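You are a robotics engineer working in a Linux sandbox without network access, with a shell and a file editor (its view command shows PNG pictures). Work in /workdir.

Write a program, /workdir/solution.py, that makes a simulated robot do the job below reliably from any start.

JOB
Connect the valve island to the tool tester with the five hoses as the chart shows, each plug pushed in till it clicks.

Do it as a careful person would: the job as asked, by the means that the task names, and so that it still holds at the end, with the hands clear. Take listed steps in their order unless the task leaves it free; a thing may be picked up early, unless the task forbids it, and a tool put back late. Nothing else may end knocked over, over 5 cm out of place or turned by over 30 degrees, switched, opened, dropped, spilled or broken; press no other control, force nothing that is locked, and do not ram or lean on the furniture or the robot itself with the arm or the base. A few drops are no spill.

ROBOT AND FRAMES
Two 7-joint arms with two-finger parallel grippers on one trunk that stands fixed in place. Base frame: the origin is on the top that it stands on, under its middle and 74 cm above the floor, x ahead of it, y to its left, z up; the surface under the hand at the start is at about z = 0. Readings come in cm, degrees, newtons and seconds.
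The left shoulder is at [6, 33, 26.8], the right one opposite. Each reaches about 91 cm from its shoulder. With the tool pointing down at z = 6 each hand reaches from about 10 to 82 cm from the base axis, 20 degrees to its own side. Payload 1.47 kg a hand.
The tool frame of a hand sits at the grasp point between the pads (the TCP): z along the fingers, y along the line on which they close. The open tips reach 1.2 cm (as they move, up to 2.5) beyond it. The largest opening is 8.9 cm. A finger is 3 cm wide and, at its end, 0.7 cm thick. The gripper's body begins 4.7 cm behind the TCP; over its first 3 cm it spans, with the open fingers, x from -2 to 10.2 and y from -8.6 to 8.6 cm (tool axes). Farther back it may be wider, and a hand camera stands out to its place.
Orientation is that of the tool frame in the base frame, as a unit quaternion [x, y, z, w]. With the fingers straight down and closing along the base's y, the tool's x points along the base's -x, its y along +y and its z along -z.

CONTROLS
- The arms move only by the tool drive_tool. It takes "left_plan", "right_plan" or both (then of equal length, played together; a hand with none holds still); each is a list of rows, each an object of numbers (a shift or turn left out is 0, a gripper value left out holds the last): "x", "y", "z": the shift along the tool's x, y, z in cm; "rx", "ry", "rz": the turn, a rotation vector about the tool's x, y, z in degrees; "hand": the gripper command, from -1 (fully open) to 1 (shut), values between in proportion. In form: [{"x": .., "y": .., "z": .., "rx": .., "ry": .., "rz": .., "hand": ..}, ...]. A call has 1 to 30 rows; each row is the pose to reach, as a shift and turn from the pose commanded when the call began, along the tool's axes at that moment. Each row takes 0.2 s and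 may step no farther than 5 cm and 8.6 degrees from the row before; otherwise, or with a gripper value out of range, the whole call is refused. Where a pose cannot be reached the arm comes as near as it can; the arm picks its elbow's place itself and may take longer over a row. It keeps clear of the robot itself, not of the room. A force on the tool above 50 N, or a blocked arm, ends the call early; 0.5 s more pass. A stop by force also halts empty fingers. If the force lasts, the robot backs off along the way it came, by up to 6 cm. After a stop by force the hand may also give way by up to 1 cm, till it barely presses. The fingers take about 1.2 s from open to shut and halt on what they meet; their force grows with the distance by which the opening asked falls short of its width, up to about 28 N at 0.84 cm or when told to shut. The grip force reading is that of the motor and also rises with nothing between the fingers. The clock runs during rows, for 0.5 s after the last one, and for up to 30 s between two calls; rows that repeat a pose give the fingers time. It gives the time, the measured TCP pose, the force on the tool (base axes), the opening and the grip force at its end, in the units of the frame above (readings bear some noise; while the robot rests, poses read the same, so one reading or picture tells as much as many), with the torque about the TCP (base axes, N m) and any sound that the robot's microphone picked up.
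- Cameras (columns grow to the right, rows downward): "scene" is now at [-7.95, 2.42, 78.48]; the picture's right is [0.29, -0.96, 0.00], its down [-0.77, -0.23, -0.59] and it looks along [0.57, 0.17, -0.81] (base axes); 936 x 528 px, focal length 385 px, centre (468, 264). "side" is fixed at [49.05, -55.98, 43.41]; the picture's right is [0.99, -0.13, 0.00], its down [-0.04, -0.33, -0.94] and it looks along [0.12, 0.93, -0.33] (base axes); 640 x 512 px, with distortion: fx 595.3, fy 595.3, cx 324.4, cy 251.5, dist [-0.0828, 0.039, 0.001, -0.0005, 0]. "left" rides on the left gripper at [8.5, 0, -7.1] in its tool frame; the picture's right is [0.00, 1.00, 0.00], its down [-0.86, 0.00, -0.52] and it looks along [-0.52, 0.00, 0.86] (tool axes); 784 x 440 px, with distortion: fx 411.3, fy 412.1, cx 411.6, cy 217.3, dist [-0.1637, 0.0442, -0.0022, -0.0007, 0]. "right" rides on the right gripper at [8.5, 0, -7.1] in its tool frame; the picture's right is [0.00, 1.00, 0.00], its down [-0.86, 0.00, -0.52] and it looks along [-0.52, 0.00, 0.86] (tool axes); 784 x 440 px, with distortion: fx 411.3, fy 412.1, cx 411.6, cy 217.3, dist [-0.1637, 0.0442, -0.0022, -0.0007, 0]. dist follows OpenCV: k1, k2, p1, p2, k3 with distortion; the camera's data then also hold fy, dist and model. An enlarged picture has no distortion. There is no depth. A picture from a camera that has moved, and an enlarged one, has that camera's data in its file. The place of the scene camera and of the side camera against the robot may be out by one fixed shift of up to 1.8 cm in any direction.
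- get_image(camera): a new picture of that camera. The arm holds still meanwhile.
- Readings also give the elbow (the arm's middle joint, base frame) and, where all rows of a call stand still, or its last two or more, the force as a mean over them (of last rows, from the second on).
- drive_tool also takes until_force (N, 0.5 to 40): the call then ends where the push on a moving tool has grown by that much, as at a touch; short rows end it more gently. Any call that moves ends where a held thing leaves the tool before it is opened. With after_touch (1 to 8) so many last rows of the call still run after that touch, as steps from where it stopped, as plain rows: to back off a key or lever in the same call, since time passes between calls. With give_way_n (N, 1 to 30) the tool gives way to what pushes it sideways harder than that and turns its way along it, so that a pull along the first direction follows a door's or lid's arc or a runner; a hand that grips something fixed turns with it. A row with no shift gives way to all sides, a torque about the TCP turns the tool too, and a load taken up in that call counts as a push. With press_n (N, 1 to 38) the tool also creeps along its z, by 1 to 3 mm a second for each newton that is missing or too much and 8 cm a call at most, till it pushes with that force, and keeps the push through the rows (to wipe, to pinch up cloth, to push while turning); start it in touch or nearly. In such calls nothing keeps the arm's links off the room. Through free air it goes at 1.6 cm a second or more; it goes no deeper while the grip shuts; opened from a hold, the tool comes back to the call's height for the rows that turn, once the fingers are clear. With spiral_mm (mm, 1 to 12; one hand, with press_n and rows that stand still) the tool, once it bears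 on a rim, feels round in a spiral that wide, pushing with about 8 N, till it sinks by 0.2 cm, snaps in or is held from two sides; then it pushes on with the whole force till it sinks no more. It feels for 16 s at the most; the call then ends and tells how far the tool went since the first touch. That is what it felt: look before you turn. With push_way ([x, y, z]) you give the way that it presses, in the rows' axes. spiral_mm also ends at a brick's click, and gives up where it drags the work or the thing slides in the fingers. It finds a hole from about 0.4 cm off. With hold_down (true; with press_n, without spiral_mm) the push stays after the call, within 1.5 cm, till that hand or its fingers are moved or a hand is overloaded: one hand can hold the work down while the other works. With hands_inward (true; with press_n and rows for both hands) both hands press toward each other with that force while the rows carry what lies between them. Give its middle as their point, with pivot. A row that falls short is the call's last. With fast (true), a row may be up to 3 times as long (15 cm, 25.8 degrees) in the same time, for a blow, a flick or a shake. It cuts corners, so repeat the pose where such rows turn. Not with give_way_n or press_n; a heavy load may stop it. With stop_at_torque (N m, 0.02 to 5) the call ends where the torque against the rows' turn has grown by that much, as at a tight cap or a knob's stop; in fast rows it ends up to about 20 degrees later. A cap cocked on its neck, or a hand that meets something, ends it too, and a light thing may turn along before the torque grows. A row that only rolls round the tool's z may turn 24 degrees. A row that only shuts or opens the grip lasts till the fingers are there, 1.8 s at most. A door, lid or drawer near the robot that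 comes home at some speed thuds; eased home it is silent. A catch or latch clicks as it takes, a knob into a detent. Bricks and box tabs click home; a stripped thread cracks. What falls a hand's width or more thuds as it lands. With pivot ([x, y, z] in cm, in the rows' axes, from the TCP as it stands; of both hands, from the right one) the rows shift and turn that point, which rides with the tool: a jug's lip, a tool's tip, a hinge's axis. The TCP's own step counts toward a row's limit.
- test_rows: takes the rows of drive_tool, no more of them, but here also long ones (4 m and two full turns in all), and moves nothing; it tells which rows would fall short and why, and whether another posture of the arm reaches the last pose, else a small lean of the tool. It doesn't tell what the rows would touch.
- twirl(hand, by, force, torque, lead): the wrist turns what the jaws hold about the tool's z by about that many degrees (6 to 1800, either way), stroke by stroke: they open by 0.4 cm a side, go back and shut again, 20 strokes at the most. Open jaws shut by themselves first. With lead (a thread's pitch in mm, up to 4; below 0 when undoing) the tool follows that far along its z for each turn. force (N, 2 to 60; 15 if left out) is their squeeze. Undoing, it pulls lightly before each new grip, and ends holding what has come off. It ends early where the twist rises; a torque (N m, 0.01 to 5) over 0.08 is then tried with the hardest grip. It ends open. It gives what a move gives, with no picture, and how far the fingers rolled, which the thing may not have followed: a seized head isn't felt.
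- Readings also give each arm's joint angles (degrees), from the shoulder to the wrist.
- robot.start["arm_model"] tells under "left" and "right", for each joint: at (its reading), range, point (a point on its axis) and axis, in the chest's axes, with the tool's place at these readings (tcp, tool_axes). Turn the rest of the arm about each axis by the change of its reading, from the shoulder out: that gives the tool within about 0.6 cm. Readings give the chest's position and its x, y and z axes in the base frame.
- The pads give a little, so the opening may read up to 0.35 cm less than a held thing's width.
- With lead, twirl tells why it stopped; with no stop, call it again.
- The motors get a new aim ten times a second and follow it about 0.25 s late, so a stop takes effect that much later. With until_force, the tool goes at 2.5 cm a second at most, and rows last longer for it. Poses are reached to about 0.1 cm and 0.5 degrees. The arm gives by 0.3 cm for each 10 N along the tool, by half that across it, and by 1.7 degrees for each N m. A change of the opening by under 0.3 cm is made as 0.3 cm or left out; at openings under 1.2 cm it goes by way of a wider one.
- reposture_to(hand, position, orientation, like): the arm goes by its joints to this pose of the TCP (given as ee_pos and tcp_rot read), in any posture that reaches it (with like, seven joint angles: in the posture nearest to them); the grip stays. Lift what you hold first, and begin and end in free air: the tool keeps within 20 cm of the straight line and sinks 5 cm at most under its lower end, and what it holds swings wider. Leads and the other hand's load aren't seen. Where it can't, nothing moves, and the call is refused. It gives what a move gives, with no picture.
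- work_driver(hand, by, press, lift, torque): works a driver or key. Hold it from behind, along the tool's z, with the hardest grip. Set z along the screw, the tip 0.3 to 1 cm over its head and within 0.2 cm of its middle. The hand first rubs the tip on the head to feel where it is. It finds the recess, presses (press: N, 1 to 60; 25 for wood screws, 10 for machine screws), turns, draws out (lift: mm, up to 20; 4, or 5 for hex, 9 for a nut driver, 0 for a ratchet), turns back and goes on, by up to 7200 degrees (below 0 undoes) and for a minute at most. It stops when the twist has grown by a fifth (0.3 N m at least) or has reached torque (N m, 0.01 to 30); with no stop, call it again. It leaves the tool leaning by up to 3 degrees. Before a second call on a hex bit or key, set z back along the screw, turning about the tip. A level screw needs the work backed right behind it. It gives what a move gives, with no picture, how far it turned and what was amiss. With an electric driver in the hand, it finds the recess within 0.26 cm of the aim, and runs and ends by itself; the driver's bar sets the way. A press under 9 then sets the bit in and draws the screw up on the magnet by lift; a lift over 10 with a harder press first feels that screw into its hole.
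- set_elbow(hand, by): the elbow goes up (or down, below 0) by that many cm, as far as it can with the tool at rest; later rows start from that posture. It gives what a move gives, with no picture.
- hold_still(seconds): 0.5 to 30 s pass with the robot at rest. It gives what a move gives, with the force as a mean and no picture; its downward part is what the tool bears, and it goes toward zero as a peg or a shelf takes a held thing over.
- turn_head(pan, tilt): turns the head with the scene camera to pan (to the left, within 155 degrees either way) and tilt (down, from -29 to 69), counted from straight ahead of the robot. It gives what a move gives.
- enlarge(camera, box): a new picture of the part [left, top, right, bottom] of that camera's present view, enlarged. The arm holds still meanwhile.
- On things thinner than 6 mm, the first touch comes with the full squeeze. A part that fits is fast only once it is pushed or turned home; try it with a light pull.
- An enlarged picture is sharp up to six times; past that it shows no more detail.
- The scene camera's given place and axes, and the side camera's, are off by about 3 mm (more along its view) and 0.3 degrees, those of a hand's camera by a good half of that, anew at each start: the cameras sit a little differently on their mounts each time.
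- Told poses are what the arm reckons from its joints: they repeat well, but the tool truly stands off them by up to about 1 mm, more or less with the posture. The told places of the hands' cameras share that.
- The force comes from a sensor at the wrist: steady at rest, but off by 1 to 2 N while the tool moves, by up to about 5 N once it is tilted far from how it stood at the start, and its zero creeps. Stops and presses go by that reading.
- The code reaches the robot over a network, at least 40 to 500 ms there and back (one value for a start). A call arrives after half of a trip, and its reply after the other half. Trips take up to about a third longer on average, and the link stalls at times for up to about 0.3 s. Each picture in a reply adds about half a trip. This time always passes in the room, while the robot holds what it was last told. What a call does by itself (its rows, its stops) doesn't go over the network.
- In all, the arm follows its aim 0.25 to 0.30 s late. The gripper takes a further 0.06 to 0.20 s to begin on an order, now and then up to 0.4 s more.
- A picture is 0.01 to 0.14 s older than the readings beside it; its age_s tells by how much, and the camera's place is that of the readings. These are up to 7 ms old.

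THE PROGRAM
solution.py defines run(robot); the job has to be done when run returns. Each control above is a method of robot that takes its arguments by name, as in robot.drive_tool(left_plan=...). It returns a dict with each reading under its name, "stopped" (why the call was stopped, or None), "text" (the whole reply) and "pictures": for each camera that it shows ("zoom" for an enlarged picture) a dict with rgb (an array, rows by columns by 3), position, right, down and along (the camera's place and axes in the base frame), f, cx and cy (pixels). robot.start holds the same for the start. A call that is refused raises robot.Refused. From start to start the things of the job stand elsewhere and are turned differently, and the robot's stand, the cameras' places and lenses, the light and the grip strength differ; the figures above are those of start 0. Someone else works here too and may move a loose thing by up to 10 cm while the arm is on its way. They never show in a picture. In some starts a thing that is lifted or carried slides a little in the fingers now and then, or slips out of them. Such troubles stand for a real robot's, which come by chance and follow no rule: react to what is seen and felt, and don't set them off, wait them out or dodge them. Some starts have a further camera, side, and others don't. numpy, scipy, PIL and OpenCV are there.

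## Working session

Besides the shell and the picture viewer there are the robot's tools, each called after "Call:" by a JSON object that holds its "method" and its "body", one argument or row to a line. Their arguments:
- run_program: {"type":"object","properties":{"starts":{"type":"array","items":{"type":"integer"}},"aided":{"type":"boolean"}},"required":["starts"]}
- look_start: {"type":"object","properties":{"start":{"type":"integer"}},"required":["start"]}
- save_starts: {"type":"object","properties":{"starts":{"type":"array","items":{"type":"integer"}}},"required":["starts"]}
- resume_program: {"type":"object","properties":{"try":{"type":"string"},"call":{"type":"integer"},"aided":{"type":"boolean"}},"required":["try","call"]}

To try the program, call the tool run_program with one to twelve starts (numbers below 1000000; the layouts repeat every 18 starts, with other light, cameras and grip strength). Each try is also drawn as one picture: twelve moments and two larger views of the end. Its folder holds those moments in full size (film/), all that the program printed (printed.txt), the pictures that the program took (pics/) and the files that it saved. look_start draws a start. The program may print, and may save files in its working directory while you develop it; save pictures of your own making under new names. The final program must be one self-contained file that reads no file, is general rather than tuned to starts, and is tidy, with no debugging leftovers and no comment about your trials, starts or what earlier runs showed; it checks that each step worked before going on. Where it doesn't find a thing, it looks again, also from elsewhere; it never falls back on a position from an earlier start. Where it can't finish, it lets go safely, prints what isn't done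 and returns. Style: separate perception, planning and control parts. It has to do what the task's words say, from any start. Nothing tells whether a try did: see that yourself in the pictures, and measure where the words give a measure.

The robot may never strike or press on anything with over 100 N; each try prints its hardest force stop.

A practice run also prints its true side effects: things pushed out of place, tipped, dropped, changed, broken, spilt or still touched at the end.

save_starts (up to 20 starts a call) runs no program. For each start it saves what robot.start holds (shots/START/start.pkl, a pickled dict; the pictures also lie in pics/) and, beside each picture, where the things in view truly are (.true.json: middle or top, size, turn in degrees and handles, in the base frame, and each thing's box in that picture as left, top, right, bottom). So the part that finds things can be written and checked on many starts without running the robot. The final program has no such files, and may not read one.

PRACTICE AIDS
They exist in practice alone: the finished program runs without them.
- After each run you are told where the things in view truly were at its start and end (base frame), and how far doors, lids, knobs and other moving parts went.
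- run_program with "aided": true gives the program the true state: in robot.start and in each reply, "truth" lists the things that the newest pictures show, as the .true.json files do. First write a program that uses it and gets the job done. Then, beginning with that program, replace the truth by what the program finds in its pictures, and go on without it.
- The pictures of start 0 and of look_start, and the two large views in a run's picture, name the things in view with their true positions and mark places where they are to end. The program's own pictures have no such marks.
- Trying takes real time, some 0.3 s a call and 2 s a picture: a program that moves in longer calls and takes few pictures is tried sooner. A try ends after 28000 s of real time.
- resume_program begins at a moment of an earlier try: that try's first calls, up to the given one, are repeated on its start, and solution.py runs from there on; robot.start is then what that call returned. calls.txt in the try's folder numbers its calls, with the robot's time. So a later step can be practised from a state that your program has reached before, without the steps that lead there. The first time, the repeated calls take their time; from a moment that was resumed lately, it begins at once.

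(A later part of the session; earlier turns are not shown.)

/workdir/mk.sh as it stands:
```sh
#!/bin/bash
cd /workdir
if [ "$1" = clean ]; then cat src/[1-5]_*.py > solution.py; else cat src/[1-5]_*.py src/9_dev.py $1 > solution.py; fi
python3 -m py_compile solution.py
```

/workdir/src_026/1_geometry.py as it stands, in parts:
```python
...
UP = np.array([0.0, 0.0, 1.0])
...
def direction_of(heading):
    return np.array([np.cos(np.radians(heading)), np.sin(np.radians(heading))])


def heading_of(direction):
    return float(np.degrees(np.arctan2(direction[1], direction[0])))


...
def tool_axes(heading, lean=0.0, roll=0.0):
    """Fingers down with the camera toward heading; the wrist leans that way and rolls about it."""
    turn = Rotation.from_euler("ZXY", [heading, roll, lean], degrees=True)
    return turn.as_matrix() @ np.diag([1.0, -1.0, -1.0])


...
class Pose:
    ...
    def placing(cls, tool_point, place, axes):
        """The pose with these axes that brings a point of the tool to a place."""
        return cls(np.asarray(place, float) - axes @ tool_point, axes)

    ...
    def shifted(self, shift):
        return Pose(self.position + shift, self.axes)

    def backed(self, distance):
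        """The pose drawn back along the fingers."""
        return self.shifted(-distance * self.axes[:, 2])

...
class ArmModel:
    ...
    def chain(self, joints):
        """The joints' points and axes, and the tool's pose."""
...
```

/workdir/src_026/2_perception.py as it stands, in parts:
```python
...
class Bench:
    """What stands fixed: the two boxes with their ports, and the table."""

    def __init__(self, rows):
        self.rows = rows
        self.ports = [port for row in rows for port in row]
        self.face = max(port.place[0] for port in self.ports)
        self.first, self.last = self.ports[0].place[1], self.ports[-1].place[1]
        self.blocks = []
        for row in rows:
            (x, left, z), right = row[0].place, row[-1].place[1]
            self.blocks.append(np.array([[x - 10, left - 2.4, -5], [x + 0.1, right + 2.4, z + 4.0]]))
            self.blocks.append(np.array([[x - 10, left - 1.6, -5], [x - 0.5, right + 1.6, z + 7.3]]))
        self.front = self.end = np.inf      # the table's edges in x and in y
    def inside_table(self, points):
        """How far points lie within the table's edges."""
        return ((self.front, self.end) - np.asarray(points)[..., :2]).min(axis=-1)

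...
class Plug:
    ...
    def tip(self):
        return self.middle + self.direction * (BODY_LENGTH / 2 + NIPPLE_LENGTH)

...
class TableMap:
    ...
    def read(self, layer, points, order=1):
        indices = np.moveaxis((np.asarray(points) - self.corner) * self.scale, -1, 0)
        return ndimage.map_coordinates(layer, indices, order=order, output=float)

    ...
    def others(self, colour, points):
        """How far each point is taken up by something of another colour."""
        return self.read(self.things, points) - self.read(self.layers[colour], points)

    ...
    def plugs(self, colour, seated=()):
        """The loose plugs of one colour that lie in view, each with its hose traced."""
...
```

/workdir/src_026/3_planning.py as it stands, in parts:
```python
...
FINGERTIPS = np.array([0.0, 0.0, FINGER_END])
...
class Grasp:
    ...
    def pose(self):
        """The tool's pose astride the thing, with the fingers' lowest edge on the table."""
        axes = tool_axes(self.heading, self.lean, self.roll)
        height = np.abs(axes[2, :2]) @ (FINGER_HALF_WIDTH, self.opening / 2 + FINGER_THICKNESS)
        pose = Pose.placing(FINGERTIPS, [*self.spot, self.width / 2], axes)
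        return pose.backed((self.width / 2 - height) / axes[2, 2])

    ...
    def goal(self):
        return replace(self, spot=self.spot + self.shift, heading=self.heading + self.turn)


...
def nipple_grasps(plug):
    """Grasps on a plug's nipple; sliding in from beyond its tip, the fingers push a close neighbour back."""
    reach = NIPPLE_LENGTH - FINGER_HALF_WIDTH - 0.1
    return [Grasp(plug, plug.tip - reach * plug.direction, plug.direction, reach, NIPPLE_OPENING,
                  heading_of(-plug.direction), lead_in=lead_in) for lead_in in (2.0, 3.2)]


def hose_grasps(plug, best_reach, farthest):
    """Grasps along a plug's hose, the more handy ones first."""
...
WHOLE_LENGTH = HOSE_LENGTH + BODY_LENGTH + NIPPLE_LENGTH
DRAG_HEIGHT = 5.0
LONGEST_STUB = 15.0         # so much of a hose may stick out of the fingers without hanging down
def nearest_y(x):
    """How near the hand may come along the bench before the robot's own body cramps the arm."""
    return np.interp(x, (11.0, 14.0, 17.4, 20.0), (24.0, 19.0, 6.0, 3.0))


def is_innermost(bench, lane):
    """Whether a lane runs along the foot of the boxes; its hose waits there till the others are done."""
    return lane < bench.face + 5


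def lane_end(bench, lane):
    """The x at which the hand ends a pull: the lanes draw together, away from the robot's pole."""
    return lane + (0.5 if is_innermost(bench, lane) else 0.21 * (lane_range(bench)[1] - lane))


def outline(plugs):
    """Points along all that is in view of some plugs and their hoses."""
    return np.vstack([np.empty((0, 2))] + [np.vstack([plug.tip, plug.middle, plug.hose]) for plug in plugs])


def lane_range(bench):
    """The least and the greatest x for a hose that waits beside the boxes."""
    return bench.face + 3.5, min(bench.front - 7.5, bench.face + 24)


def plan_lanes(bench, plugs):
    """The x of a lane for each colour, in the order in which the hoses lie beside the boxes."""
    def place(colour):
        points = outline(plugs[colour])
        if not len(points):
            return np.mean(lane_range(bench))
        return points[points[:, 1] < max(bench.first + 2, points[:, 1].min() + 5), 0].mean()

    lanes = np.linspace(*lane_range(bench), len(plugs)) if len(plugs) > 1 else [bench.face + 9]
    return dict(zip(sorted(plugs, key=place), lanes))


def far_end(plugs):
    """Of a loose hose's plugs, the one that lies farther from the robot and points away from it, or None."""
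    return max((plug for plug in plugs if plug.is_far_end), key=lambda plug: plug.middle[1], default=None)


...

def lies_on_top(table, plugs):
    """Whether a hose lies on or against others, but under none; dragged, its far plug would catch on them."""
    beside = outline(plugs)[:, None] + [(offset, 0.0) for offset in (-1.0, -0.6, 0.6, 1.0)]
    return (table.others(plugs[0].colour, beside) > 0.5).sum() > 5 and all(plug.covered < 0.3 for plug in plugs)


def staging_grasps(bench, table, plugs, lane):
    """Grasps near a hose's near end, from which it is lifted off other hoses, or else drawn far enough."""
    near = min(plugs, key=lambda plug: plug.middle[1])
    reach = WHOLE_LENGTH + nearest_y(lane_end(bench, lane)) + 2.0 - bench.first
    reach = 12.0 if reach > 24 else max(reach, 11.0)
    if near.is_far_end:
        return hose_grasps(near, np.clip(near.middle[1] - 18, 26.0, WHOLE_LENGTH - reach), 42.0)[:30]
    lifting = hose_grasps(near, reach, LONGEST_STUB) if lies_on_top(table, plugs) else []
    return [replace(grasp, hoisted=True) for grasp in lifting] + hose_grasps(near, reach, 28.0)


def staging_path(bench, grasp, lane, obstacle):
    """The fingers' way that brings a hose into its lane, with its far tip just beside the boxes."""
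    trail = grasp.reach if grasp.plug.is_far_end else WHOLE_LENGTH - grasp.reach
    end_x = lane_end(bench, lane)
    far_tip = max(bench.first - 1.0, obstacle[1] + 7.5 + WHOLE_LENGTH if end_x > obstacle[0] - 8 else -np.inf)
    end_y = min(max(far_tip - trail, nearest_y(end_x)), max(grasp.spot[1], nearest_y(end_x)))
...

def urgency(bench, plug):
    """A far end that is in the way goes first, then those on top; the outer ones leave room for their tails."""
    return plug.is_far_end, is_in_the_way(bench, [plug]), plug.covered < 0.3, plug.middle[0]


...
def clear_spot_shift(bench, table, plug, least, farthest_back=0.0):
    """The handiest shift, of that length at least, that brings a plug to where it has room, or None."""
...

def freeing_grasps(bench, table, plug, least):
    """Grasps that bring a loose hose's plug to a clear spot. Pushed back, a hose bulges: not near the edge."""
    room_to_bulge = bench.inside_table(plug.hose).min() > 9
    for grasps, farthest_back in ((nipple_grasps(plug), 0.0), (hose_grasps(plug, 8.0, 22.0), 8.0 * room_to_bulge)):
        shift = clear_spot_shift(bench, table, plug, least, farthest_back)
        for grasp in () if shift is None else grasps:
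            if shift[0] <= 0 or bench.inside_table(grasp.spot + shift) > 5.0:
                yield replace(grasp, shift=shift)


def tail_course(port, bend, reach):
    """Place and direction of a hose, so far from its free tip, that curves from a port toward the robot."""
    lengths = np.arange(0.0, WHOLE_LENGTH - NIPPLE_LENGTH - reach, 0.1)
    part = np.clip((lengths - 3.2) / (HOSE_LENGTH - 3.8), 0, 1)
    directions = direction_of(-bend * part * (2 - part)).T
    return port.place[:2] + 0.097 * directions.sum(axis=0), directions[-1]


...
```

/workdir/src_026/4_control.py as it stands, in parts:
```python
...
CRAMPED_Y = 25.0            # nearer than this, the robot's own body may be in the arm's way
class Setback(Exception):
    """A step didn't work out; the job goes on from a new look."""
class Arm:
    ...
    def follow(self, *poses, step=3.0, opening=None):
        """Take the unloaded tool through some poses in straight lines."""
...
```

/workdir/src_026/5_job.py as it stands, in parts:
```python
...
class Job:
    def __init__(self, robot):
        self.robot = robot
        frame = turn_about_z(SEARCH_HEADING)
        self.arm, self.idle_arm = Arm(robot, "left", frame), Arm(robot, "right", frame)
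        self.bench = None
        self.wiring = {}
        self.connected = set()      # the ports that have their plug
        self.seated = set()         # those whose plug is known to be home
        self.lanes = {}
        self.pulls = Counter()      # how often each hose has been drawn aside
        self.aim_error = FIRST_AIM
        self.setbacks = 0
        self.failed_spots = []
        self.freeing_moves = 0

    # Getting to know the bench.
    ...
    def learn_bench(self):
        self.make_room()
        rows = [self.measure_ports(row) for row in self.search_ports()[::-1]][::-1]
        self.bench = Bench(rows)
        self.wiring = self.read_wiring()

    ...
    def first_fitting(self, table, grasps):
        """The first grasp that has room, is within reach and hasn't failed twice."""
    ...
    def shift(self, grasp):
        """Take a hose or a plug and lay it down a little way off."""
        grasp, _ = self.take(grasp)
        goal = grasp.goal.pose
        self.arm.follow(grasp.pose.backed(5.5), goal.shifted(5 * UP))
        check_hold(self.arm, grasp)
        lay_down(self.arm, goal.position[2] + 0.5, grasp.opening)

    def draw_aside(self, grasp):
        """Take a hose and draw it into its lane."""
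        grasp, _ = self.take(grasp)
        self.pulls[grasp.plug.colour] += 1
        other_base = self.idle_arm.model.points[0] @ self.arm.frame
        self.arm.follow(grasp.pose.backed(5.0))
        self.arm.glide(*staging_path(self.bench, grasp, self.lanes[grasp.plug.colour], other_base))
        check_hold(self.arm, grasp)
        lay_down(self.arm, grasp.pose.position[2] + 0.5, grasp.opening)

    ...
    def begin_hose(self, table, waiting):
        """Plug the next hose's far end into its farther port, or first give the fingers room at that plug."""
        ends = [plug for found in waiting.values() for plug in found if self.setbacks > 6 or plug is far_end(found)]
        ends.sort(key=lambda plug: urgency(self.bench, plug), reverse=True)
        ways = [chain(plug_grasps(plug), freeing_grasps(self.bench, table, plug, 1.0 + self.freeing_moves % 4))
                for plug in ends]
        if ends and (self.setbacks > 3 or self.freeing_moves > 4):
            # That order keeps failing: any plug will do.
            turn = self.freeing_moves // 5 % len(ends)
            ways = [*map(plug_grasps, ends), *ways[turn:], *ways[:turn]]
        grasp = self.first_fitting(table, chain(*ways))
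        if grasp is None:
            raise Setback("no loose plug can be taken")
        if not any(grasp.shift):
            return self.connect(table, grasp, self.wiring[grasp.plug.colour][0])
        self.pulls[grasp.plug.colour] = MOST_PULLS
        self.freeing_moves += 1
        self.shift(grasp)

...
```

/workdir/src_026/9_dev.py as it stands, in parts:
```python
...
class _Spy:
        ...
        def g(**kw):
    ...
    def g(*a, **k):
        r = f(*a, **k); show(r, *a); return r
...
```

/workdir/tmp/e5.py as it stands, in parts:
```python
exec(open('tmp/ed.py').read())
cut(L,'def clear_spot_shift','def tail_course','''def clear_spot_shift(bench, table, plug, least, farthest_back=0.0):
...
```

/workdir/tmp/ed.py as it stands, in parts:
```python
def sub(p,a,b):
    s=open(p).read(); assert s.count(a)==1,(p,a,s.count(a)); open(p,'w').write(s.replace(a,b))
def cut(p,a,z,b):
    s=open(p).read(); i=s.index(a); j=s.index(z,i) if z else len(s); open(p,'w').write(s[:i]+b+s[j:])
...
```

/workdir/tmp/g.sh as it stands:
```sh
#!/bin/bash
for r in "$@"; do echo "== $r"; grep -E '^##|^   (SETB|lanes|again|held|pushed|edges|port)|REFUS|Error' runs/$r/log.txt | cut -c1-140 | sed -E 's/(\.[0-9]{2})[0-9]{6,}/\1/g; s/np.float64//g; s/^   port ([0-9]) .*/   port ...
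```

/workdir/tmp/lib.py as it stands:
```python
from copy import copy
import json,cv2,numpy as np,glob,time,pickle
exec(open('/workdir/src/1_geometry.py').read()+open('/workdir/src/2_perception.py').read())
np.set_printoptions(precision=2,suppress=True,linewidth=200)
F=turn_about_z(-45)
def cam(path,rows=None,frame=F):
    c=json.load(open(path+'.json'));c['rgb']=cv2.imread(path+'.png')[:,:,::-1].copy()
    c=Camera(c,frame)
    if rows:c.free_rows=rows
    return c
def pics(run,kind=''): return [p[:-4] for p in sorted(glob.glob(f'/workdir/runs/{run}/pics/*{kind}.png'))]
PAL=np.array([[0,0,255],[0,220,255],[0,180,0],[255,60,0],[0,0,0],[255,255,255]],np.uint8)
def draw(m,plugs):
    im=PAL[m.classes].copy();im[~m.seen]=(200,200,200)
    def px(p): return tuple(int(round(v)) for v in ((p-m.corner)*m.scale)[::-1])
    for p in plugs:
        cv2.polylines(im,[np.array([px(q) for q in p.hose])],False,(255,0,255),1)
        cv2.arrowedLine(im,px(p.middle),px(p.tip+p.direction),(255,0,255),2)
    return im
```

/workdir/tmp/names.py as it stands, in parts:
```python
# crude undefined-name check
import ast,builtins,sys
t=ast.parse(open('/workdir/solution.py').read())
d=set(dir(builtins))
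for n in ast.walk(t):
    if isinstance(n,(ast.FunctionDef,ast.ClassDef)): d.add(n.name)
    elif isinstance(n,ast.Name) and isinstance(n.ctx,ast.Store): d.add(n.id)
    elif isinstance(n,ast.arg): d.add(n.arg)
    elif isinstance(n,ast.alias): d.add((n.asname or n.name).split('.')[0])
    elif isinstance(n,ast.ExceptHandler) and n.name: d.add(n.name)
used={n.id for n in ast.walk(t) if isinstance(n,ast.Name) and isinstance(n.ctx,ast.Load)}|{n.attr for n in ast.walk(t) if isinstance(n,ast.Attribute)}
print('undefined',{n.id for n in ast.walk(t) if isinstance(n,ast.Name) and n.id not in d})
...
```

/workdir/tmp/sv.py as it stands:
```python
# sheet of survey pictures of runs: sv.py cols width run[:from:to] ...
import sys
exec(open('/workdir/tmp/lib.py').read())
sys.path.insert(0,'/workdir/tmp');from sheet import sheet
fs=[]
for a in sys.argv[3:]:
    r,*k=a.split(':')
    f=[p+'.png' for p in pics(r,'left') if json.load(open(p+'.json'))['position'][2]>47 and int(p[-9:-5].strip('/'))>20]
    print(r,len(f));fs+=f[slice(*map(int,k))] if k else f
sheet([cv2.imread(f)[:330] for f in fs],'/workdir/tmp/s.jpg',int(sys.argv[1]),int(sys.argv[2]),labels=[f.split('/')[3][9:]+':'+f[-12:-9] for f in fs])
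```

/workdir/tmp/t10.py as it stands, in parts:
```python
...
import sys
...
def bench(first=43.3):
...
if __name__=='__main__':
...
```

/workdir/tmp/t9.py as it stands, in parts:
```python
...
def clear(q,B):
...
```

```bash
cd /workdir && cat tmp/ed.py && cat > tmp/e1.py <<'EOF'
exec(open('tmp/ed.py').read())
sub(P,'''    """What stands fixed: the two boxes with their ports, and the table."""

    def __init__(self, rows):
        self.rows = rows
''','''    """What stands fixed: the two boxes with their ports, the table and the idle arm's post."""

    def __init__(self, rows, post):
        self.rows, self.post = rows, post
''')
cut(L,'def plan_lanes(bench, plugs):','def far_end(plugs):','''def lies_on_top(table, plugs):
    """Whether a hose lies on or against others, but under none; dragged, its far plug would catch on them."""
    beside = outline(plugs)[:, None] + [(offset, 0.0) for offset in (-1.0, -0.6, 0.6, 1.0)]
    return (bool(plugs) and (table.others(plugs[0].colour, beside) > 0.5).sum() > 5
            and all(plug.covered < 0.3 for plug in plugs))


def plan_lanes(bench, table, plugs):
    """The x of a lane for each colour, in the order in which the hoses lie beside the boxes."""
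    def place(colour):
        points = outline(plugs[colour])
        if not len(points):
            return np.mean(lane_range(bench))
        x = points[points[:, 1] < max(bench.first + 2, points[:, 1].min() + 5), 0].mean()
        # The hose that is to wait longest had better not lie on its neighbour.
        return x + 5.0 if is_innermost(bench, x) and lies_on_top(table, plugs[colour]) else x

    lanes = np.linspace(*lane_range(bench), len(plugs)) if len(plugs) > 1 else [bench.face + 9]
    return dict(zip(sorted(plugs, key=place), lanes))


''')
s=open(L).read()
a=s.rindex('def lies_on_top(table, plugs):'); b=s.index('def urgency(bench, plug):')
s=s[:a]+'''def trailing_length(grasp):
    return grasp.reach if grasp.plug.is_far_end else WHOLE_LENGTH - grasp.reach


def pull_end(bench, grasp, lane):
    """Where the fingers end a pull that leaves the hose's far tip just beside the boxes, as far as they can."""
    x, far_tip = lane_end(bench, lane), bench.first - 1.0
    if x > bench.post[0] - 8:
        far_tip = max(far_tip, bench.post[1] + 7.5 + WHOLE_LENGTH)
    return np.array([x, max(min(far_tip - trailing_length(grasp), grasp.spot[1]), nearest_y(x))])


def staging_grasps(bench, table, plugs, lane):
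    """Grasps near a hose's near end, from which it is drawn along, or else lifted off other hoses."""
    near = min(plugs, key=lambda plug: plug.middle[1])
    reach = WHOLE_LENGTH + nearest_y(lane_end(bench, lane)) + 2.0 - bench.first
    reach = 12.0 if reach > 24 else max(reach, 11.0)
    if near.is_far_end:
        drawing, lifting = hose_grasps(near, np.clip(near.middle[1] - 18, 26.0, WHOLE_LENGTH - reach), 42.0)[:30], []
    else:
        drawing, lifting = hose_grasps(near, reach, 28.0), hose_grasps(near, reach, LONGEST_STUB)
    drawing = [grasp for grasp in drawing if grasp.spot[1] - pull_end(bench, grasp, lane)[1] > 2.0]
    lifting = [replace(grasp, hoisted=True) for grasp in lifting]
    return lifting + drawing if lies_on_top(table, plugs) else drawing + lifting


def staging_path(bench, grasp, lane):
    """The fingers' way that brings a hose into its lane."""
    trail, (end_x, end_y) = trailing_length(grasp), pull_end(bench, grasp, lane)

    def on_lane(y, height=DRAG_HEIGHT):
        return np.interp(y, (end_y, end_y + trail), (end_x, lane)), y, height

    if grasp.hoisted:
        # The hose hangs free, and is then laid down from its far tip on.
        landing = max(end_y, nearest_y(end_x - 3.7))
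        arc = (trail - 2.0) * direction_of(np.array([80.0, 55.0, 30.0])).T
        places = [(*grasp.spot, arc[0, 1]), *(on_lane(landing + trail - back, height) for back, height in arc),
                  on_lane(landing)]
    else:
        x, y, height = on_lane(max(grasp.spot[1] - max(5.0, 0.6 * abs(lane - grasp.spot[0])), end_y))
        places = [(max(x, bench.face + 7.5) if y > bench.first - 6 else x, y, height),
                  on_lane(np.clip(bench.first - 12, end_y, y))]
    axes = tool_axes(90.0 * np.sign(grasp.heading) + heading_of((trail, end_x - lane)))
    return [Pose.placing(FINGERTIPS, place, axes) for place in places + [on_lane(end_y)]]


'''+s[b:]
open(L,'w').write(s)
cut(L,'def freeing_grasps(','def tail_course(','''def can_bulge(bench, plug):
    """Whether a plug's hose may be pushed back along itself: it bulges then, which it mustn't near the edge."""
    return bench.inside_table(plug.hose).min() > 9


def freeing_grasps(bench, table, plug, least):
    """Grasps at or near a loose hose's plug that bring it to a clear spot."""
    for grasps, farthest_back in ((nipple_grasps(plug), 0.0),
                                  (hose_grasps(plug, 8.0, 22.0), 8.0 * can_bulge(bench, plug))):
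        shift = clear_spot_shift(bench, table, plug, least, farthest_back)
        for grasp in () if shift is None else grasps:
            if shift[0] <= 0 or bench.inside_table(grasp.spot + shift) > 5.0:
                yield replace(grasp, shift=shift)


def parting_grasps(bench, plug):
    """Grasps anywhere on a loose hose that draw it back from the loops, and outward off its neighbour."""
    back = np.clip(plug.tip[1] - (bench.first - 13), 0.0, 6.0) * can_bulge(bench, plug)
    for grasp in hose_grasps(plug, 16.0, 38.0):
        x = min(grasp.spot[0] + 5.0, lane_range(bench)[1] - 2.0)
        shift = np.array([x, max(grasp.spot[1] - back, nearest_y(x))]) - grasp.spot
        if shift[1] <= 0 and np.linalg.norm(shift) > 3.0:
            yield replace(grasp, shift=shift)


''')
sub(J,"self.bench = Bench(rows)","self.bench = Bench(rows, self.idle_arm.model.points[0] @ self.arm.frame)")
sub(J,'''        other_base = self.idle_arm.model.points[0] @ self.arm.frame
''','')
sub(J,"self.lanes[grasp.plug.colour], other_base))","self.lanes[grasp.plug.colour]))")
sub(J,'''        self.arm.follow(grasp.pose.backed(5.5), goal.shifted(5 * UP))
''','''        self.arm.follow(grasp.pose.backed(5.5))
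        move = self.arm.glide if goal.position[1] < CRAMPED_Y else self.arm.follow
        move(goal.shifted(5 * UP))
''')
sub(J,'''        self.freeing_moves = 0
        if port not in''','''        self.pulls.clear()
        self.freeing_moves = 0
        if port not in''')
sub(J,'''        ends = [plug for found in waiting.values() for plug in found if self.setbacks > 6 or plug is far_end(found)]
''','''        ends = [plug for plug in map(far_end, waiting.values()) if plug is not None]
''')
sub(J,'''        grasp = self.first_fitting(table, chain(*ways))
        if grasp is None:
            raise Setback("no loose plug can be taken")
''','''        grasp = self.first_fitting(table, chain(*ways, *(parting_grasps(self.bench, plug) for plug in ends)))
        if grasp is None:
            self.pulls.clear()
            raise Setback("no loose plug can be taken")
''')
sub(J,"plan_lanes(bench, plugs)","plan_lanes(bench, table, plugs)")
EOF
python3 tmp/e1.py && ./mk.sh && python3 tmp/names.py; cat tmp/res.py | head -50; grep -n "Bench(" tmp/*.py | head
```

```text
def sub(p,a,b):
    s=open(p).read(); assert s.count(a)==1,(p,a,s.count(a)); open(p,'w').write(s.replace(a,b))
def cut(p,a,z,b):
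    s=open(p).read(); i=s.index(a); j=s.index(z,i) if z else len(s); open(p,'w').write(s[:i]+b+s[j:])
G,P,L,C,J,D=['/workdir/src/'+n for n in ('1_geometry.py','2_perception.py','3_planning.py','4_control.py','5_job.py','9_dev.py')]
undefined set()
unused []
# res.py RUN CALL [steps]: writes tmp/x3.py, which rebuilds the job's state at that call, and builds
import re,sys,pickle,subprocess,numpy as np
run,call=sys.argv[1],int(sys.argv[2]);steps=int(sys.argv[3]) if len(sys.argv)>3 else 90
s=open(f'/workdir/runs/{run}/log.txt').read();s=s[:re.search(rf'\n{call+1} ',s).start()]
num=lambda t:[float(v) for v in re.findall(r'-?\d+\.?\d*(?:e-?\d+)?',t.replace('float64',''))]
fine=sorted([num(x) for x in re.findall(r'   fine \[(.*)\]',s)],key=lambda r:r[1])
conn=[int(b[0]) for b in s.split('\n   port ')[1:] if 'pushed True' in b]
st=pickle.load(open(f'/workdir/shots/{int(run.split("start")[1])%18}/start.pkl','rb'))
lanes=re.findall(r'   lanes (.*)',s)[-1]
open('/workdir/tmp/x3.py','w').write(f'''
MOST_STEPS={steps}
_ji=Job.__init__
def _resume(self,robot):
    robot.start={{'arm_model':{st['arm_model']!r},**robot.start,'pictures':{{'scene':{{'position':{list(map(float,st['pictures']['scene']['position']))}}},'left':None,'right':None}}}}
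    _ji(self,robot)
    self.arm.mount_error=np.array({num(re.search(r'## mount (.*)',s)[1])})
    self.bench=Bench([[Port(p) for p in np.linspace(r[:3],r[3:],5)] for r in {fine}])
    self.bench.front,self.bench.end={num(re.search(r'   edges (.*)',s)[1])}
    P=self.bench.ports
    self.wiring={{COLOURS.index(c):[P[i] for i in v] for c,v in dict(blue=[6,0],green=[5,1],red=[8,2],yellow=[9,3],black=[7,4]).items()}}
    self.connected={{P[i] for i in {conn}}};self.seated=set(self.connected)
    self.lanes={{COLOURS.index(c):v for c,v in {lanes}.items()}}
    self.aim_error=np.array({num((re.findall(r'   aim (.*)',s) or ['-0.1 0 -0.08'])[-1])})
Job.__init__=_resume
''')
subprocess.run(['/workdir/mk.sh','tmp/x3.py'])
tmp/e1.py:110:sub(J,"self.bench = Bench(rows)","self.bench = Bench(rows, self.idle_arm.model.points[0] @ self.arm.frame)")
tmp/res.py:17:    self.bench=Bench([[Port(p) for p in np.linspace(r[:3],r[3:],5)] for r in {fine}])
tmp/t10.py:6:    b=Bench(rows);b.front=35.1;b.end=first+48.5;return b
tmp/t_map.py:5:    return Bench([[Port(np.array([face,first+o+3.6*i,4.25])) for i in range(5)] for o in (0,23)])
tmp/x1.py:9:    b=Bench(rows);b.front=35.1;b.end=87
tmp/x3.py:8:    self.bench=Bench([[Port(p) for p in np.linspace(r[:3],r[3:],5)] for r in [[6.77, 43.35, 4.33, 6.83, 57.69, 4.33], [6.65, 66.27, 4.17, 6.6, 80.75, 4.17]]])
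```

```bash
cd /workdir && sed -i 's/for r in {fine}\])/for r in {fine}],np.array([27.6,-19,0]))/' tmp/res.py && sed -i 's/b=Bench(rows)/b=Bench(rows,np.array([27.6,-19,0]))/' tmp/t10.py && grep -n -B9 "## shift \[ 6. -0.\]" runs/026_start39/log.txt | head -14 | cut -c1-130
```

```text
522-373 488.2 nudge<holds_fast<push_home p [ 9.02 43.3   6.27] h0 F [-1.63  1.06  1.1 ] w 1.41 q 
523-   pushed True 1.00 [-1.3  -0.04  0.01]
524-374 489.5 nudge<grip<connect p [ 9.09 43.27  6.24] h0 F [0.02 0.11 0.11] w 2.31 q 
525-   aim [-0.2   0.03 -0.06]
526-375 490.7 follow<rise<survey p [ 9.11 43.23 13.99] h0 F [ 0.64 -0.07 -0.4 ] w 2.31 q [127, 42, -113, 145, 36, 66, -58]
527-376 492.6 travel<survey<handle_next p [22.83 46.3  41.55] h0 F [ 0.57 -0.14  0.1 ] w 2.31 q [100, 44, -120, 95, 47, 101, -58]
528-377 get_image look<survey<handle_next<advance
529-   plugs yellow [([15.74, 42.67], 99, 104, 1.6)]
530-   plugs green [([17.37, 39.67], 88, 94, 5.2)]
531:## shift [ 6. -0.] 0.0
--
534-379 get_image look<look_again<g<take
535-   plugs yellow [([15.72, 42.62], 99, 7, 0.0)]
536-   SETBACK the yellow hose doesn't lie as it did
```

```bash
cd /workdir && python3 tmp/res.py 026_start39 374 && ls runs/026_start39 | head; sed -n 372,376p runs/026_start39/calls.txt | cut -c1-100
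```

```text
calls.txt
film
film.png
log.txt
pics
printed.txt
solution.py
372 487.3 s drive_tool
373 488.2 s drive_tool
374 489.5 s drive_tool
375 490.7 s drive_tool
376 492.6 s reposture_to
```

Call:
{"method": "resume_program", "body": {
  "try": "026_start39",
  "call": 374
}}

```text
start 39: the program ran to its end; ended at 844 s after 302 calls; force stops 0; side effects: none; picture: runs/027_start39/film.png
truly, at the start (base frame, cm): blue hose middle [59.3, 29.1, 0.4]; blue hose plug middle [43.2, 12.8, 0.7], turned 135.0 degrees; blue hose plug middle [75.4, 45.2, 0.7], turned 135.0 degrees; green hose middle [52.8, 38.2, 0.5]; green hose plug middle [38.0, 21.0, 0.8], turned 166.0 degrees; green hose plug middle [69.6, 53.5, 0.7], turned 131.0 degrees; red hose middle [59.4, 16.5, 0.4]; red hose plug middle [43.0, 0.5, 0.7], turned 133.0 degrees; red hose plug middle [75.7, 32.5, 0.7], turned 135.0 degrees; yellow hose middle [41.9, 29.0, 0.5]; yellow hose plug middle [24.8, 13.8, 0.7], turned -51.0 degrees; yellow hose plug middle [57.3, 45.8, 0.8], turned -15.0 degrees; black hose middle [62.3, 23.5, 0.4]; black hose plug middle [47.2, 6.3, 0.7], turned 140.0 degrees; black hose plug middle [77.6, 40.4, 0.7], turned 139.0 degrees; air line chart middle [35.1, 58.2, 16.8], turned 41.0 degrees
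truly, at the end (base frame, cm): blue hose middle [53.0, 27.4, 2.7]; blue hose plug middle [36.2, 25.1, 4.2], turned -133.0 degrees; blue hose plug middle [55.0, 43.8, 4.2], turned 13.0 degrees; green hose middle [52.9, 25.7, 3.1]; green hose plug middle [38.7, 27.6, 4.1], turned 53.0 degrees; green hose plug middle [52.5, 41.3, 4.1], turned 63.0 degrees; red hose middle [58.3, 32.9, 2.2]; red hose plug middle [41.3, 30.2, 4.2], turned -122.0 degrees; red hose plug middle [60.1, 48.9, 4.2], turned -131.0 degrees; yellow hose middle [60.6, 34.9, 3.5]; yellow hose plug middle [43.8, 32.7, 4.2], turned 45.0 degrees; yellow hose plug middle [62.6, 51.5, 4.2], turned -136.0 degrees; black hose middle [59.5, 32.0, 2.6]; black hose plug middle [46.4, 35.2, 4.2], turned 49.0 degrees; black hose plug middle [57.5, 46.4, 4.2], turned -139.0 degrees; air line chart middle [35.1, 58.2, 16.8], turned 41.0 degrees
All five hoses are connected as the chart shows.
```

```bash
cd /workdir && cat > tmp/h.sh <<'EOF'
#!/bin/bash
# brief: everything but the plain connects
for r in "$@"; do tmp/g.sh $r | grep -v "^port.* pu True [0-9.]* \[[^]]*\] *$\|mount\|edges\|gaps\|lanes\|^ *$" | sed -E 's/ ht [-0-9.None]+//g; s/ ag \[[^]]*\] dh [-0-9.]+//; s/([0-9]\.[0-9])[0-9]/\1/g; s/^ *## //; s/REFUSED.*/REF/; s/^ *[0-9]+ REF/REF/; s/ +$//' | awk '/^shift/{s=$0;next}{print $0 (s?" "s:""); s=""}' | cut -c1-130 | uniq -c | sed -E 's/^ +1 //; s/^ +//' | tr '\n' ';' | sed 's/take //g; s/SETBACK/!!/g; s/  */ /g'; echo; done
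EOF
chmod +x tmp/h.sh; tmp/h.sh 027_start39; python3 tmp/sv.py 3 600 027_start39:0:9; ./mk.sh
```

```text
== 027_start39;yellow [15.3 45.5] r-0.3 h-82 shift [6. -0.] 0.0;yellow [22.2 31.2] r14.6 h88 shift [-3. 2.] 0.0;green [17.6 18.6] r14.7 h74 HOIST;port3 ## yellow [20.3 45.0] r3.5 h77 pu False 0.3 [-0.6 0.0 0.0] pu False 0.0 [0.0 -0.0 0.0] pu False 0.5 [-0.6 0.0 -0.2];reseat 3 0.4 pu True 0.5 [-1.2 0.0 -0.0];
027_start39 8
```

View /workdir/tmp/s.jpg

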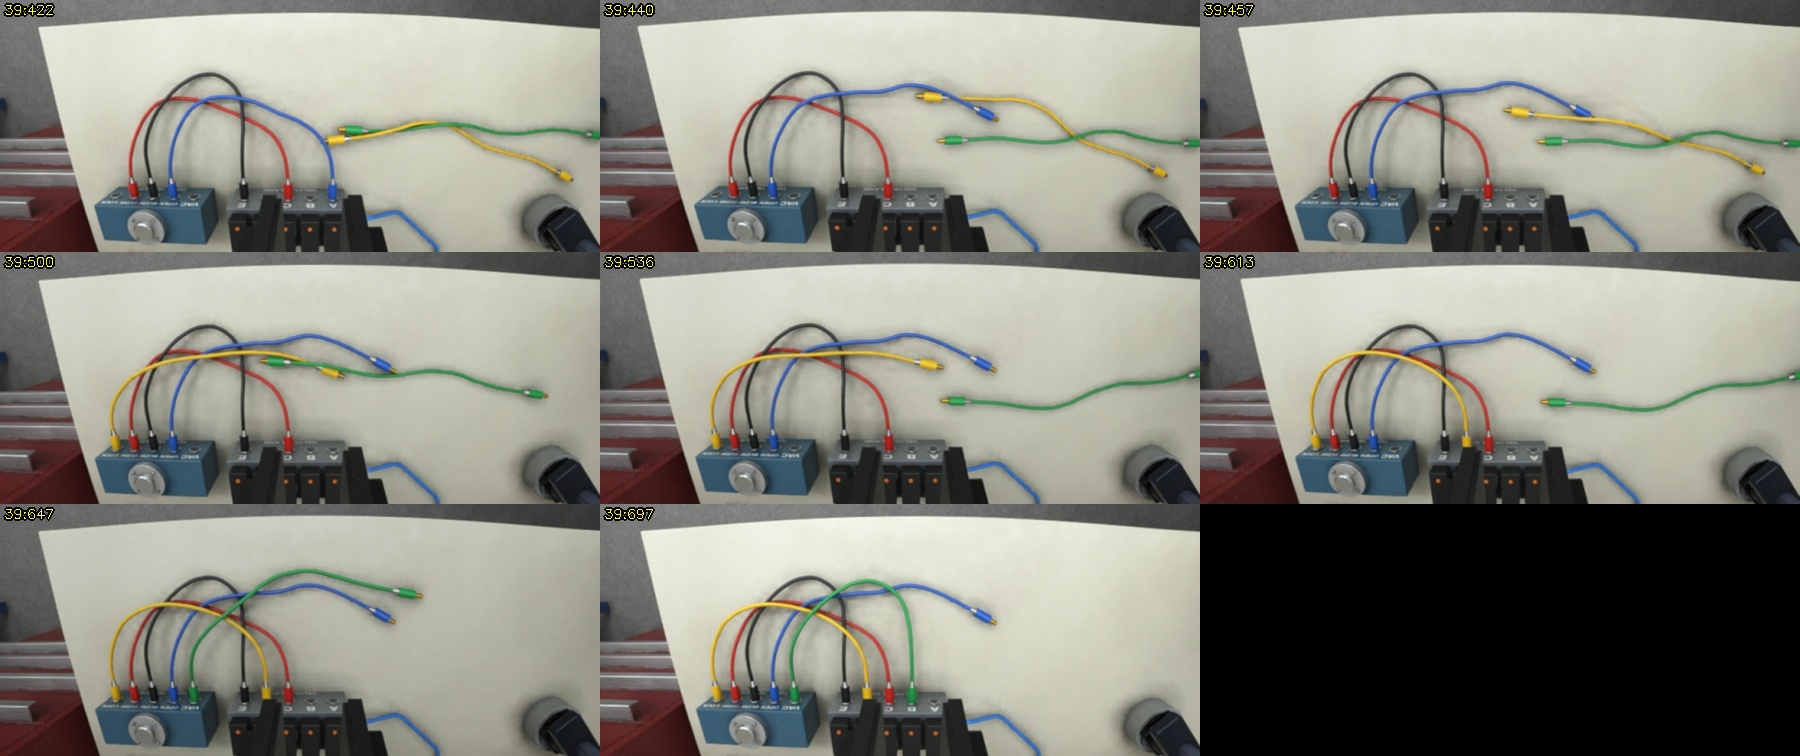

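```bash
cd /workdir && grep -A16 -m1 "## take yellow" runs/027_start39/log.txt | cut -c1-175 | sed 's/q \[.*\]//' | tail -12; grep -A75 "port 3" runs/027_start39/log.txt | grep -v "plugs\|enlarge\|get_image" | cut -c1-130 | sed 's/q \[.*\]//; s/nudge<//; s/<insert//' | head -64
```

```text
6 497.4 follow<take<g p [14.9  48.73 10.08] h-81 F [ 0.28 -0.14  0.2 ] w 1.32 
7 498.7 follow<touch_down<take p [14.59 48.71  4.08] h-81 F [ 0.42 -0.28 -0.3 ] w 1.32 
8 501.0 nudge<touch_down<take p [14.67 48.73  2.52] h-81 F [ 0.49 -0.49  0.9 ] w 1.32 q  stopped in row 9 (left hand): the force on the tool changed by as much as was asked; t
9 501.9 nudge<touch_down<take p [14.66 48.71  2.65] h-81 F [ 0.64 -0.07  0.  ] w 1.32 q 
10 504.3 nudge<close_on<take p [15.19 45.59  2.81] h-81 F [ 0.14  0.42 -0.1 ] w 1.32 q 
11 505.6 nudge<close_on<take p [15.19 45.61  2.81] h-81 F [ 0.42  0.4  -0.13] w 0.68 q 
12 506.8 follow<shift<g p [15.19 45.55  8.  ] h-81 F [ 0.57  0.42 -1.9 ] w 0.68 
13 508.0 follow<shift<g p [21.32 45.56  7.48] h-81 F [ 0.35  0.64 -1.5 ] w 0.68  heard: pop
14 510.5 nudge<lay_down<shift p [21.32 45.52  3.  ] h-81 F [ 0.49 -0.07 -0.3 ] w 0.68 q 
15 511.5 nudge<grip<lay_down p [21.3  45.51  3.  ] h-81 F [ 0.64 -0.15 -0.03] w 1.28 q 
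16 512.6 nudge<lay_down<shift p [21.31 45.5   4.19] h-81 F [ 0.35 -0.35 -0.5 ] w 1.28 q 
17 513.9 nudge<grip<lay_down p [21.31 45.5   4.19] h-81 F [ 0.3  -0.35 -0.49] w 4.2 q 
   port 3 [ 6.92 54.01  4.29]
## take yellow [20.34 45.03] r3.5 h77  
113 637.8 travel<look_again<g p [20.7  46.69 12.61] h77 F [0.92 0.35 0.7 ] w 2.35 
   again [-0.06 -0.18] dh -1.0
115 639.0 follow<take<g p [20.61 46.08 10.1 ] h76 F [ 0.28 -0.28  0.3 ] w 2.35 
116 640.3 follow<touch_down<take p [20.36 45.37  4.22] h76 F [ 0.49 -0.07  0.4 ] w 2.35 
117 642.7 touch_down<take p [20.37 45.16  2.7 ] h76 F [0.14 0.   1.2 ] w 2.35 q  stopped in row 9 (left hand): the force on 
118 643.5 touch_down<take p [20.36 45.14  2.82] h76 F [0.42 0.14 0.5 ] w 2.35 q 
119 645.0 close_on<take p [20.36 45.14  2.81] h76 F [0.54 0.16 0.48] w 1.43 q 
   tip [-3.47  0.    2.58]
   held tip -3.4200000000000443
121 646.5 follow<connect<g p [20.29 45.14 10.01] h76 F [ 0.07  0.21 -0.1 ] w 1.43 
122 648.9 travel<connect<g p [14.76 54.   10.01] h-0 F [ 0.35  0.07 -0.1 ] w 1.41 
   tip [-3.47  0.    2.58]
   held tip -3.4200000000000443
124 650.4 follow<connect p [11.57 54.04  6.35] h0 F [0.57 0.   0.2 ] w 1.41 
125 651.2 follow<connect p [10.92 54.1   6.31] h0 F [0.49 0.21 0.1 ] w 1.41 
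126 652.5 push_home<g p [10.32 54.09  6.25] h0 F [0.71 0.28 0.  ] w 1.41 q 
127 653.5 push_home<g p [10.13 54.11  6.38] h0 F [ 2.47 -0.21  2.4 ] w 1.41 q 
128 654.6 push_home<g p [ 9.97 54.08  6.41] h-0 F [5.09 1.13 0.3 ] w 1.41 q 
129 655.6 push_home<g p [ 9.81 54.08  6.4 ] h-0 F [ 8.56 -0.49  1.5 ] w 1.41 q 
130 656.7 push_home<g p [ 9.64 54.08  6.41] h-0 F [ 9.55 -0.49  1.  ] w 1.41 q 
131 657.8 push_home<g p [ 9.63 54.07  6.43] h-0 F [14.5 -1.2 -0.1] w 1.41 q 
132 658.8 push_home<g p [ 9.61 54.04  6.45] h-1 F [19.52  0.28 -0.3 ] w 1.41 q 
133 659.9 push_home<g p [ 9.58 54.06  6.44] h-1 F [23.12  0.21  1.  ] w 1.41 q 
134 661.0 push_home<g p [ 9.56 54.05  6.45] h-1 F [28.   0.   0.1] w 1.41 q 
135 662.0 push_home<g p [ 9.54 54.    6.47] h-1 F [32.53  2.4   0.1 ] w 1.41 q 
136 663.1 push_home<g p [ 9.52 53.99  6.49] h-1 F [37.69  1.63 -1.2 ] w 1.41 q 
137 664.5 unload<push_home p [ 9.59 54.08  6.37] h-0 F [ 7.5  -0.85  1.6 ] w 1.41 q 
138 665.4 unload<push_home p [ 9.61 54.1   6.35] h-0 F [ 0.92 -2.05  0.8 ] w 1.41 q 
   pushed False 0.37 [-0.67  0.03  0.04]
139 666.5 insert<connect p [11.59 54.14  6.32] h-0 F [0.07 0.21 0.  ] w 1.41 q 
   tip [-3.47  0.    2.58]
   held tip -3.4200000000000443
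141 667.5 follow<connect p [11.62 54.01  6.02] h-0 F [0.57 0.28 0.  ] w 1.41 
142 668.4 follow<connect p [10.92 54.09  6.04] h0 F [0.21 0.49 0.1 ] w 1.41 
143 669.6 push_home<g p [10.4 54.1  6.1] h0 F [ 0.78 -0.07  0.  ] w 1.41 q 
144 670.7 push_home<g p [10.25 54.08  6.11] h0 F [ 4.45 -0.21 -0.4 ] w 1.41 q 
145 671.7 push_home<g p [10.25 54.07  6.12] h0 F [ 7.64 -0.14  0.3 ] w 1.41 q 
146 672.8 push_home<g p [10.22 54.05  6.16] h-0 F [14.14  1.7  -1.6 ] w 1.41 q 
147 673.9 unload<push_home p [10.26 54.1   6.08] h0 F [ 2.76 -0.21  0.7 ] w 1.41 q 
148 674.7 unload<push_home p [10.32 54.05  6.07] h0 F [ 0.35  0.21 -0.2 ] w 1.41 q 
   pushed False 0.00 [ 0.05 -0.04  0.03]
149 675.8 insert<connect p [11.53 54.07  6.04] h0 F [0.21 0.21 0.2 ] w 1.41 q 
   tip [-3.47  0.    2.58]
   held tip -3.4000000000000448
151 676.8 follow<connect p [11.63 54.07  6.65] h-0 F [ 0.35  0.07 -0.2 ] w 1.41 
152 677.7 follow<connect p [11.01 54.06  6.6 ] h-0 F [0.71 0.14 0.1 ] w 1.41 
153 678.9 push_home<g p [10.35 54.04  6.58] h-0 F [0.42 0.14 0.  ] w 1.41 q 
154 680.0 push_home<g p [10.22 54.06  6.55] h-0 F [ 2.69  0.85 -1.2 ] w 1.41 q 
155 681.1 push_home<g p [10.18 54.03  6.54] h-0 F [ 8.56  0.64 -2.6 ] w 1.41 q 
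156 682.1 push_home<g p [10.16 54.    6.52] h-1 F [12.52  2.19 -4.1 ] w 1.41 q 
157 683.0 push_home<g p [ 9.84 54.04  6.41] h-0 F [10.04  0.14 -2.2 ] w 1.41 q 
158 684.0 push_home<g p [ 9.62 54.04  6.39] h-0 F [10.82  0.07 -1.1 ] w 1.41 q 
159 685.1 push_home<g p [ 9.61 54.03  6.41] h-1 F [14.99  0.99 -1.8 ] w 1.41 q 
160 686.2 push_home<g p [ 9.6  54.02  6.43] h-1 F [19.8   0.28 -0.7 ] w 1.41 q 
161 687.2 push_home<g p [ 9.58 54.    6.44] h-1 F [24.96 -0.64  0.4 ] w 1.41 q 
162 688.3 push_home<g p [ 9.55 53.98  6.46] h-1 F [29.49  1.91 -1.8 ] w 1.41 q 
163 689.3 push_home<g p [ 9.52 53.99  6.49] h-1 F [34.37  0.71 -0.4 ] w 1.41 q 
164 690.8 unload<push_home p [ 9.6  54.06  6.36] h-0 F [ 6.08 -0.57  0.9 ] w 1.41 q 
165 691.7 unload<push_home p [ 9.61 54.06  6.35] h-0 F [ 2.83 -0.42 -0.3 ] w 1.41 q 
   pushed False 0.59 [-0.65  0.02 -0.27]
166 692.7 grip<connect p [ 9.52 54.11  6.34] h-0 F [ 0.79 -0.07  0.03] w 2.31 q 
167 694.2 follow<rise<inspect p [ 9.57 54.16 18.05] h-0 F [0.71 0.14 0.2 ] w 2.31 
```

```bash
cd /workdir && tmp/g.sh 026_start36 | grep -B1 -A3 "didn't go" | sed -E 's/ ht (-?[0-9.]+|None)/ (\1)/g' | cut -c1-420; grep -h "heard" runs/02[3-7]*/log.txt | sed 's/.*heard/heard/' | sort | uniq -c; for r in runs/02[3-7]_*; do tmp/g.sh ${r#runs/} | grep "pu False" | sed -E 's/ ht (-?[0-9.]+|None)//g; s/ ag \[[^]]*\] dh [-0-9.]+//; s/## take//' | cut -c1-200 | sed "s/^/${r#runs/0} /"; done
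```

```text
port0 ## take blue [24.28 36.12] r3.5 h81  ag [0.02 -0.14] dh 0.0 (-3.74) (-3.96) pu False -0.01 [-0.2 0.04 -0.08] (-4.26)
    SETBACK a plug didn't go in
    lanes {'blue': 15.8}
port0 ## take blue [24.71 37.78] r3.5 h77  ag [-0.01 -0.14] dh 0.0 (-3.74) (-3.70) pu True 1.17 [-1.34 -0. -0.08]
 ## gaps [0.05, 0.0, -0.05, 0.05, 0.0]
      1 heard: pop
    132 heard: snap
     18 heard: snap stops so far: 1, the hardest at 50 N
23_start10 port8  red [23.25 38.33] r3.5 h-86  pu False -0.00 [-0.38 0.12 0.11] pu False -0.01 [-0.46 -0.08 -0.01] pu True 1.04 [-1.78 0.04 0.03]
23_start10 port2  red [22.48 41.77] r3.5 h84  pu False -0.00 [-0.41 0.02 0.03] pu False -0.00 [-0.4 -0.02 -0.01] pu True 0.94 [-1.69 0.04 0.]
23_start10 port9  yellow [26.45 38.78] r3.5 h-96  pu False -0.00 [-0.34 0.1 0.02] pu False -0.01 [-0.35 0.07 -0.06] pu True 1.09 [-1.63 0.07 -0.12]
23_start2 port8  red [20.96 35.94] r3.5 h-91  pu False 0.56 [-1.9 0.11 -0.06]
25_start17 port3  yellow [25.17 46.97] r3.5 h84  pu False -0.01 [-0.15 -0.01 0.01] pu True 0.92 [-1.47 0.02 0.05]
25_start17 port5  green [15.79 40.51] r3.5 h-81  pu False -0.01 [0.31 0. 0.04] pu False 0.01 [0.23 0. -0.02] pu True 1.05 [-1.08 0.05 -0.01]
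26_start36 port3  yellow [27.26 46.98] r3.5 h89  pu False -0.01 [-0.35 -0. 0.04] pu False 0.79 [-1.47 -0.03 0.04]
26_start36 port0  blue [24.28 36.12] r3.5 h81  pu False -0.01 [-0.2 0.04 -0.08]
26_start40 port5  green [12.86 38.2] r3.5 h-86  pu False -0.01 [0.05 0.05 0.01] pu True 1.10 [-1.24 -0.08 0.09]
26_start42 port8  red [30.27 38.61] r3.5 h-89  pu False -0.01 [0.07 0. 0.09] pu False 0.02 [0.12 0.04 0.08] pu True 1.02 [-1.19 -0.02 -0.02]
26_start42 port4  black [28.56 40.14] r3.5 h93  pu False -0.02 [-0.16 -0.01 0.06] pu True 1.19 [-1.46 0.01 0.16]
26_start42 port6  blue [21.13 35.59] r3.5 h-85  pu False 0.00 [0.21 0.12 -0.02] pu False 0.00 [0.23 -0.02 0.15] pu True 1.04 [-1.13 0.06 -0.01]
26_start42 port3  yellow [24.91 47.03] r3.5 h83  pu False 0.00 [-0.28 0.01 0.08] pu True 0.98 [-1.54 -0.01 -0.01]
26_start44 port4  black [30.45 41.52] r3.5 h95  pu False 0.00 [-0.31 -0.01 -0.] pu True 1.02 [-1.59 0.01 0.03]
26_start44 port6  blue [21.01 38.65] r3.5 h-86  pu False -0.01 [0.29 0.01 0.05] pu False -0.03 [0.27 -0.01 -0.06] pu True 1.01 [-1. 0.09 0.2]
26_start44 port2  red [27.69 44.24] r3.5 h87  pu False -0.00 [-0.26 0.01 0.01] pu True 0.98 [-1.54 0.04 -0.11]
26_start44 port9  yellow [15.39 38.34] r3.5 h-92  pu False 0.00 [0.34 -0.01 0.09] pu False 0.03 [0.32 0.05 0.01] pu False 0.01 [0.33 0.06 0.16] pu False 0.00 [0.33 0.07 0.03] pu False -0.03 [0.33 -0.02 0.1] pu F
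26_start44 port3  yellow [23.95 46.96] r3.5 h78  pu False -0.01 [-0.23 0.01 0.01] pu True 1.19 [-1.51 0.11 -0.15]
26_start44 port5  green [13.58 38.1] r3.5 h-88  pu False 0.01 [0.29 0.09 0.] pu False 0.02 [0.27 -0.03 0.02] pu True 1.23 [-1.01 0.25 0.17]
26_start44 port1  green [25.02 32.84] r3.5 h82  pu False 0.00 [-0.38 -0.08 0.06] pu True 1.03 [-1.65 -0.09 0.05]
26_start45 port6  blue [27.14 38.79] r3.5 h-96  pu False -0.01 [-0.14 0.09 0.08] pu True 0.99 [-1.42 -0.02 -0.]
26_start45 port7  black [20.92 38.47] r3.5 h-99  pu False 0.83 [-1.37 0.03 -0.12]
27_start39 port3  yellow [20.34 45.03] r3.5 h77  pu False 0.37 [-0.67 0.03 0.04] pu False 0.00 [0.05 -0.04 0.03] pu False 0.59 [-0.65 0.02 -0.27]
27_start39 port1  green [24.07 32.67] r3.5 h80  pu False 0.03 [0.07 -0.07 0.08] pu True 1.01 [-1.3 0.01 0.06]
```

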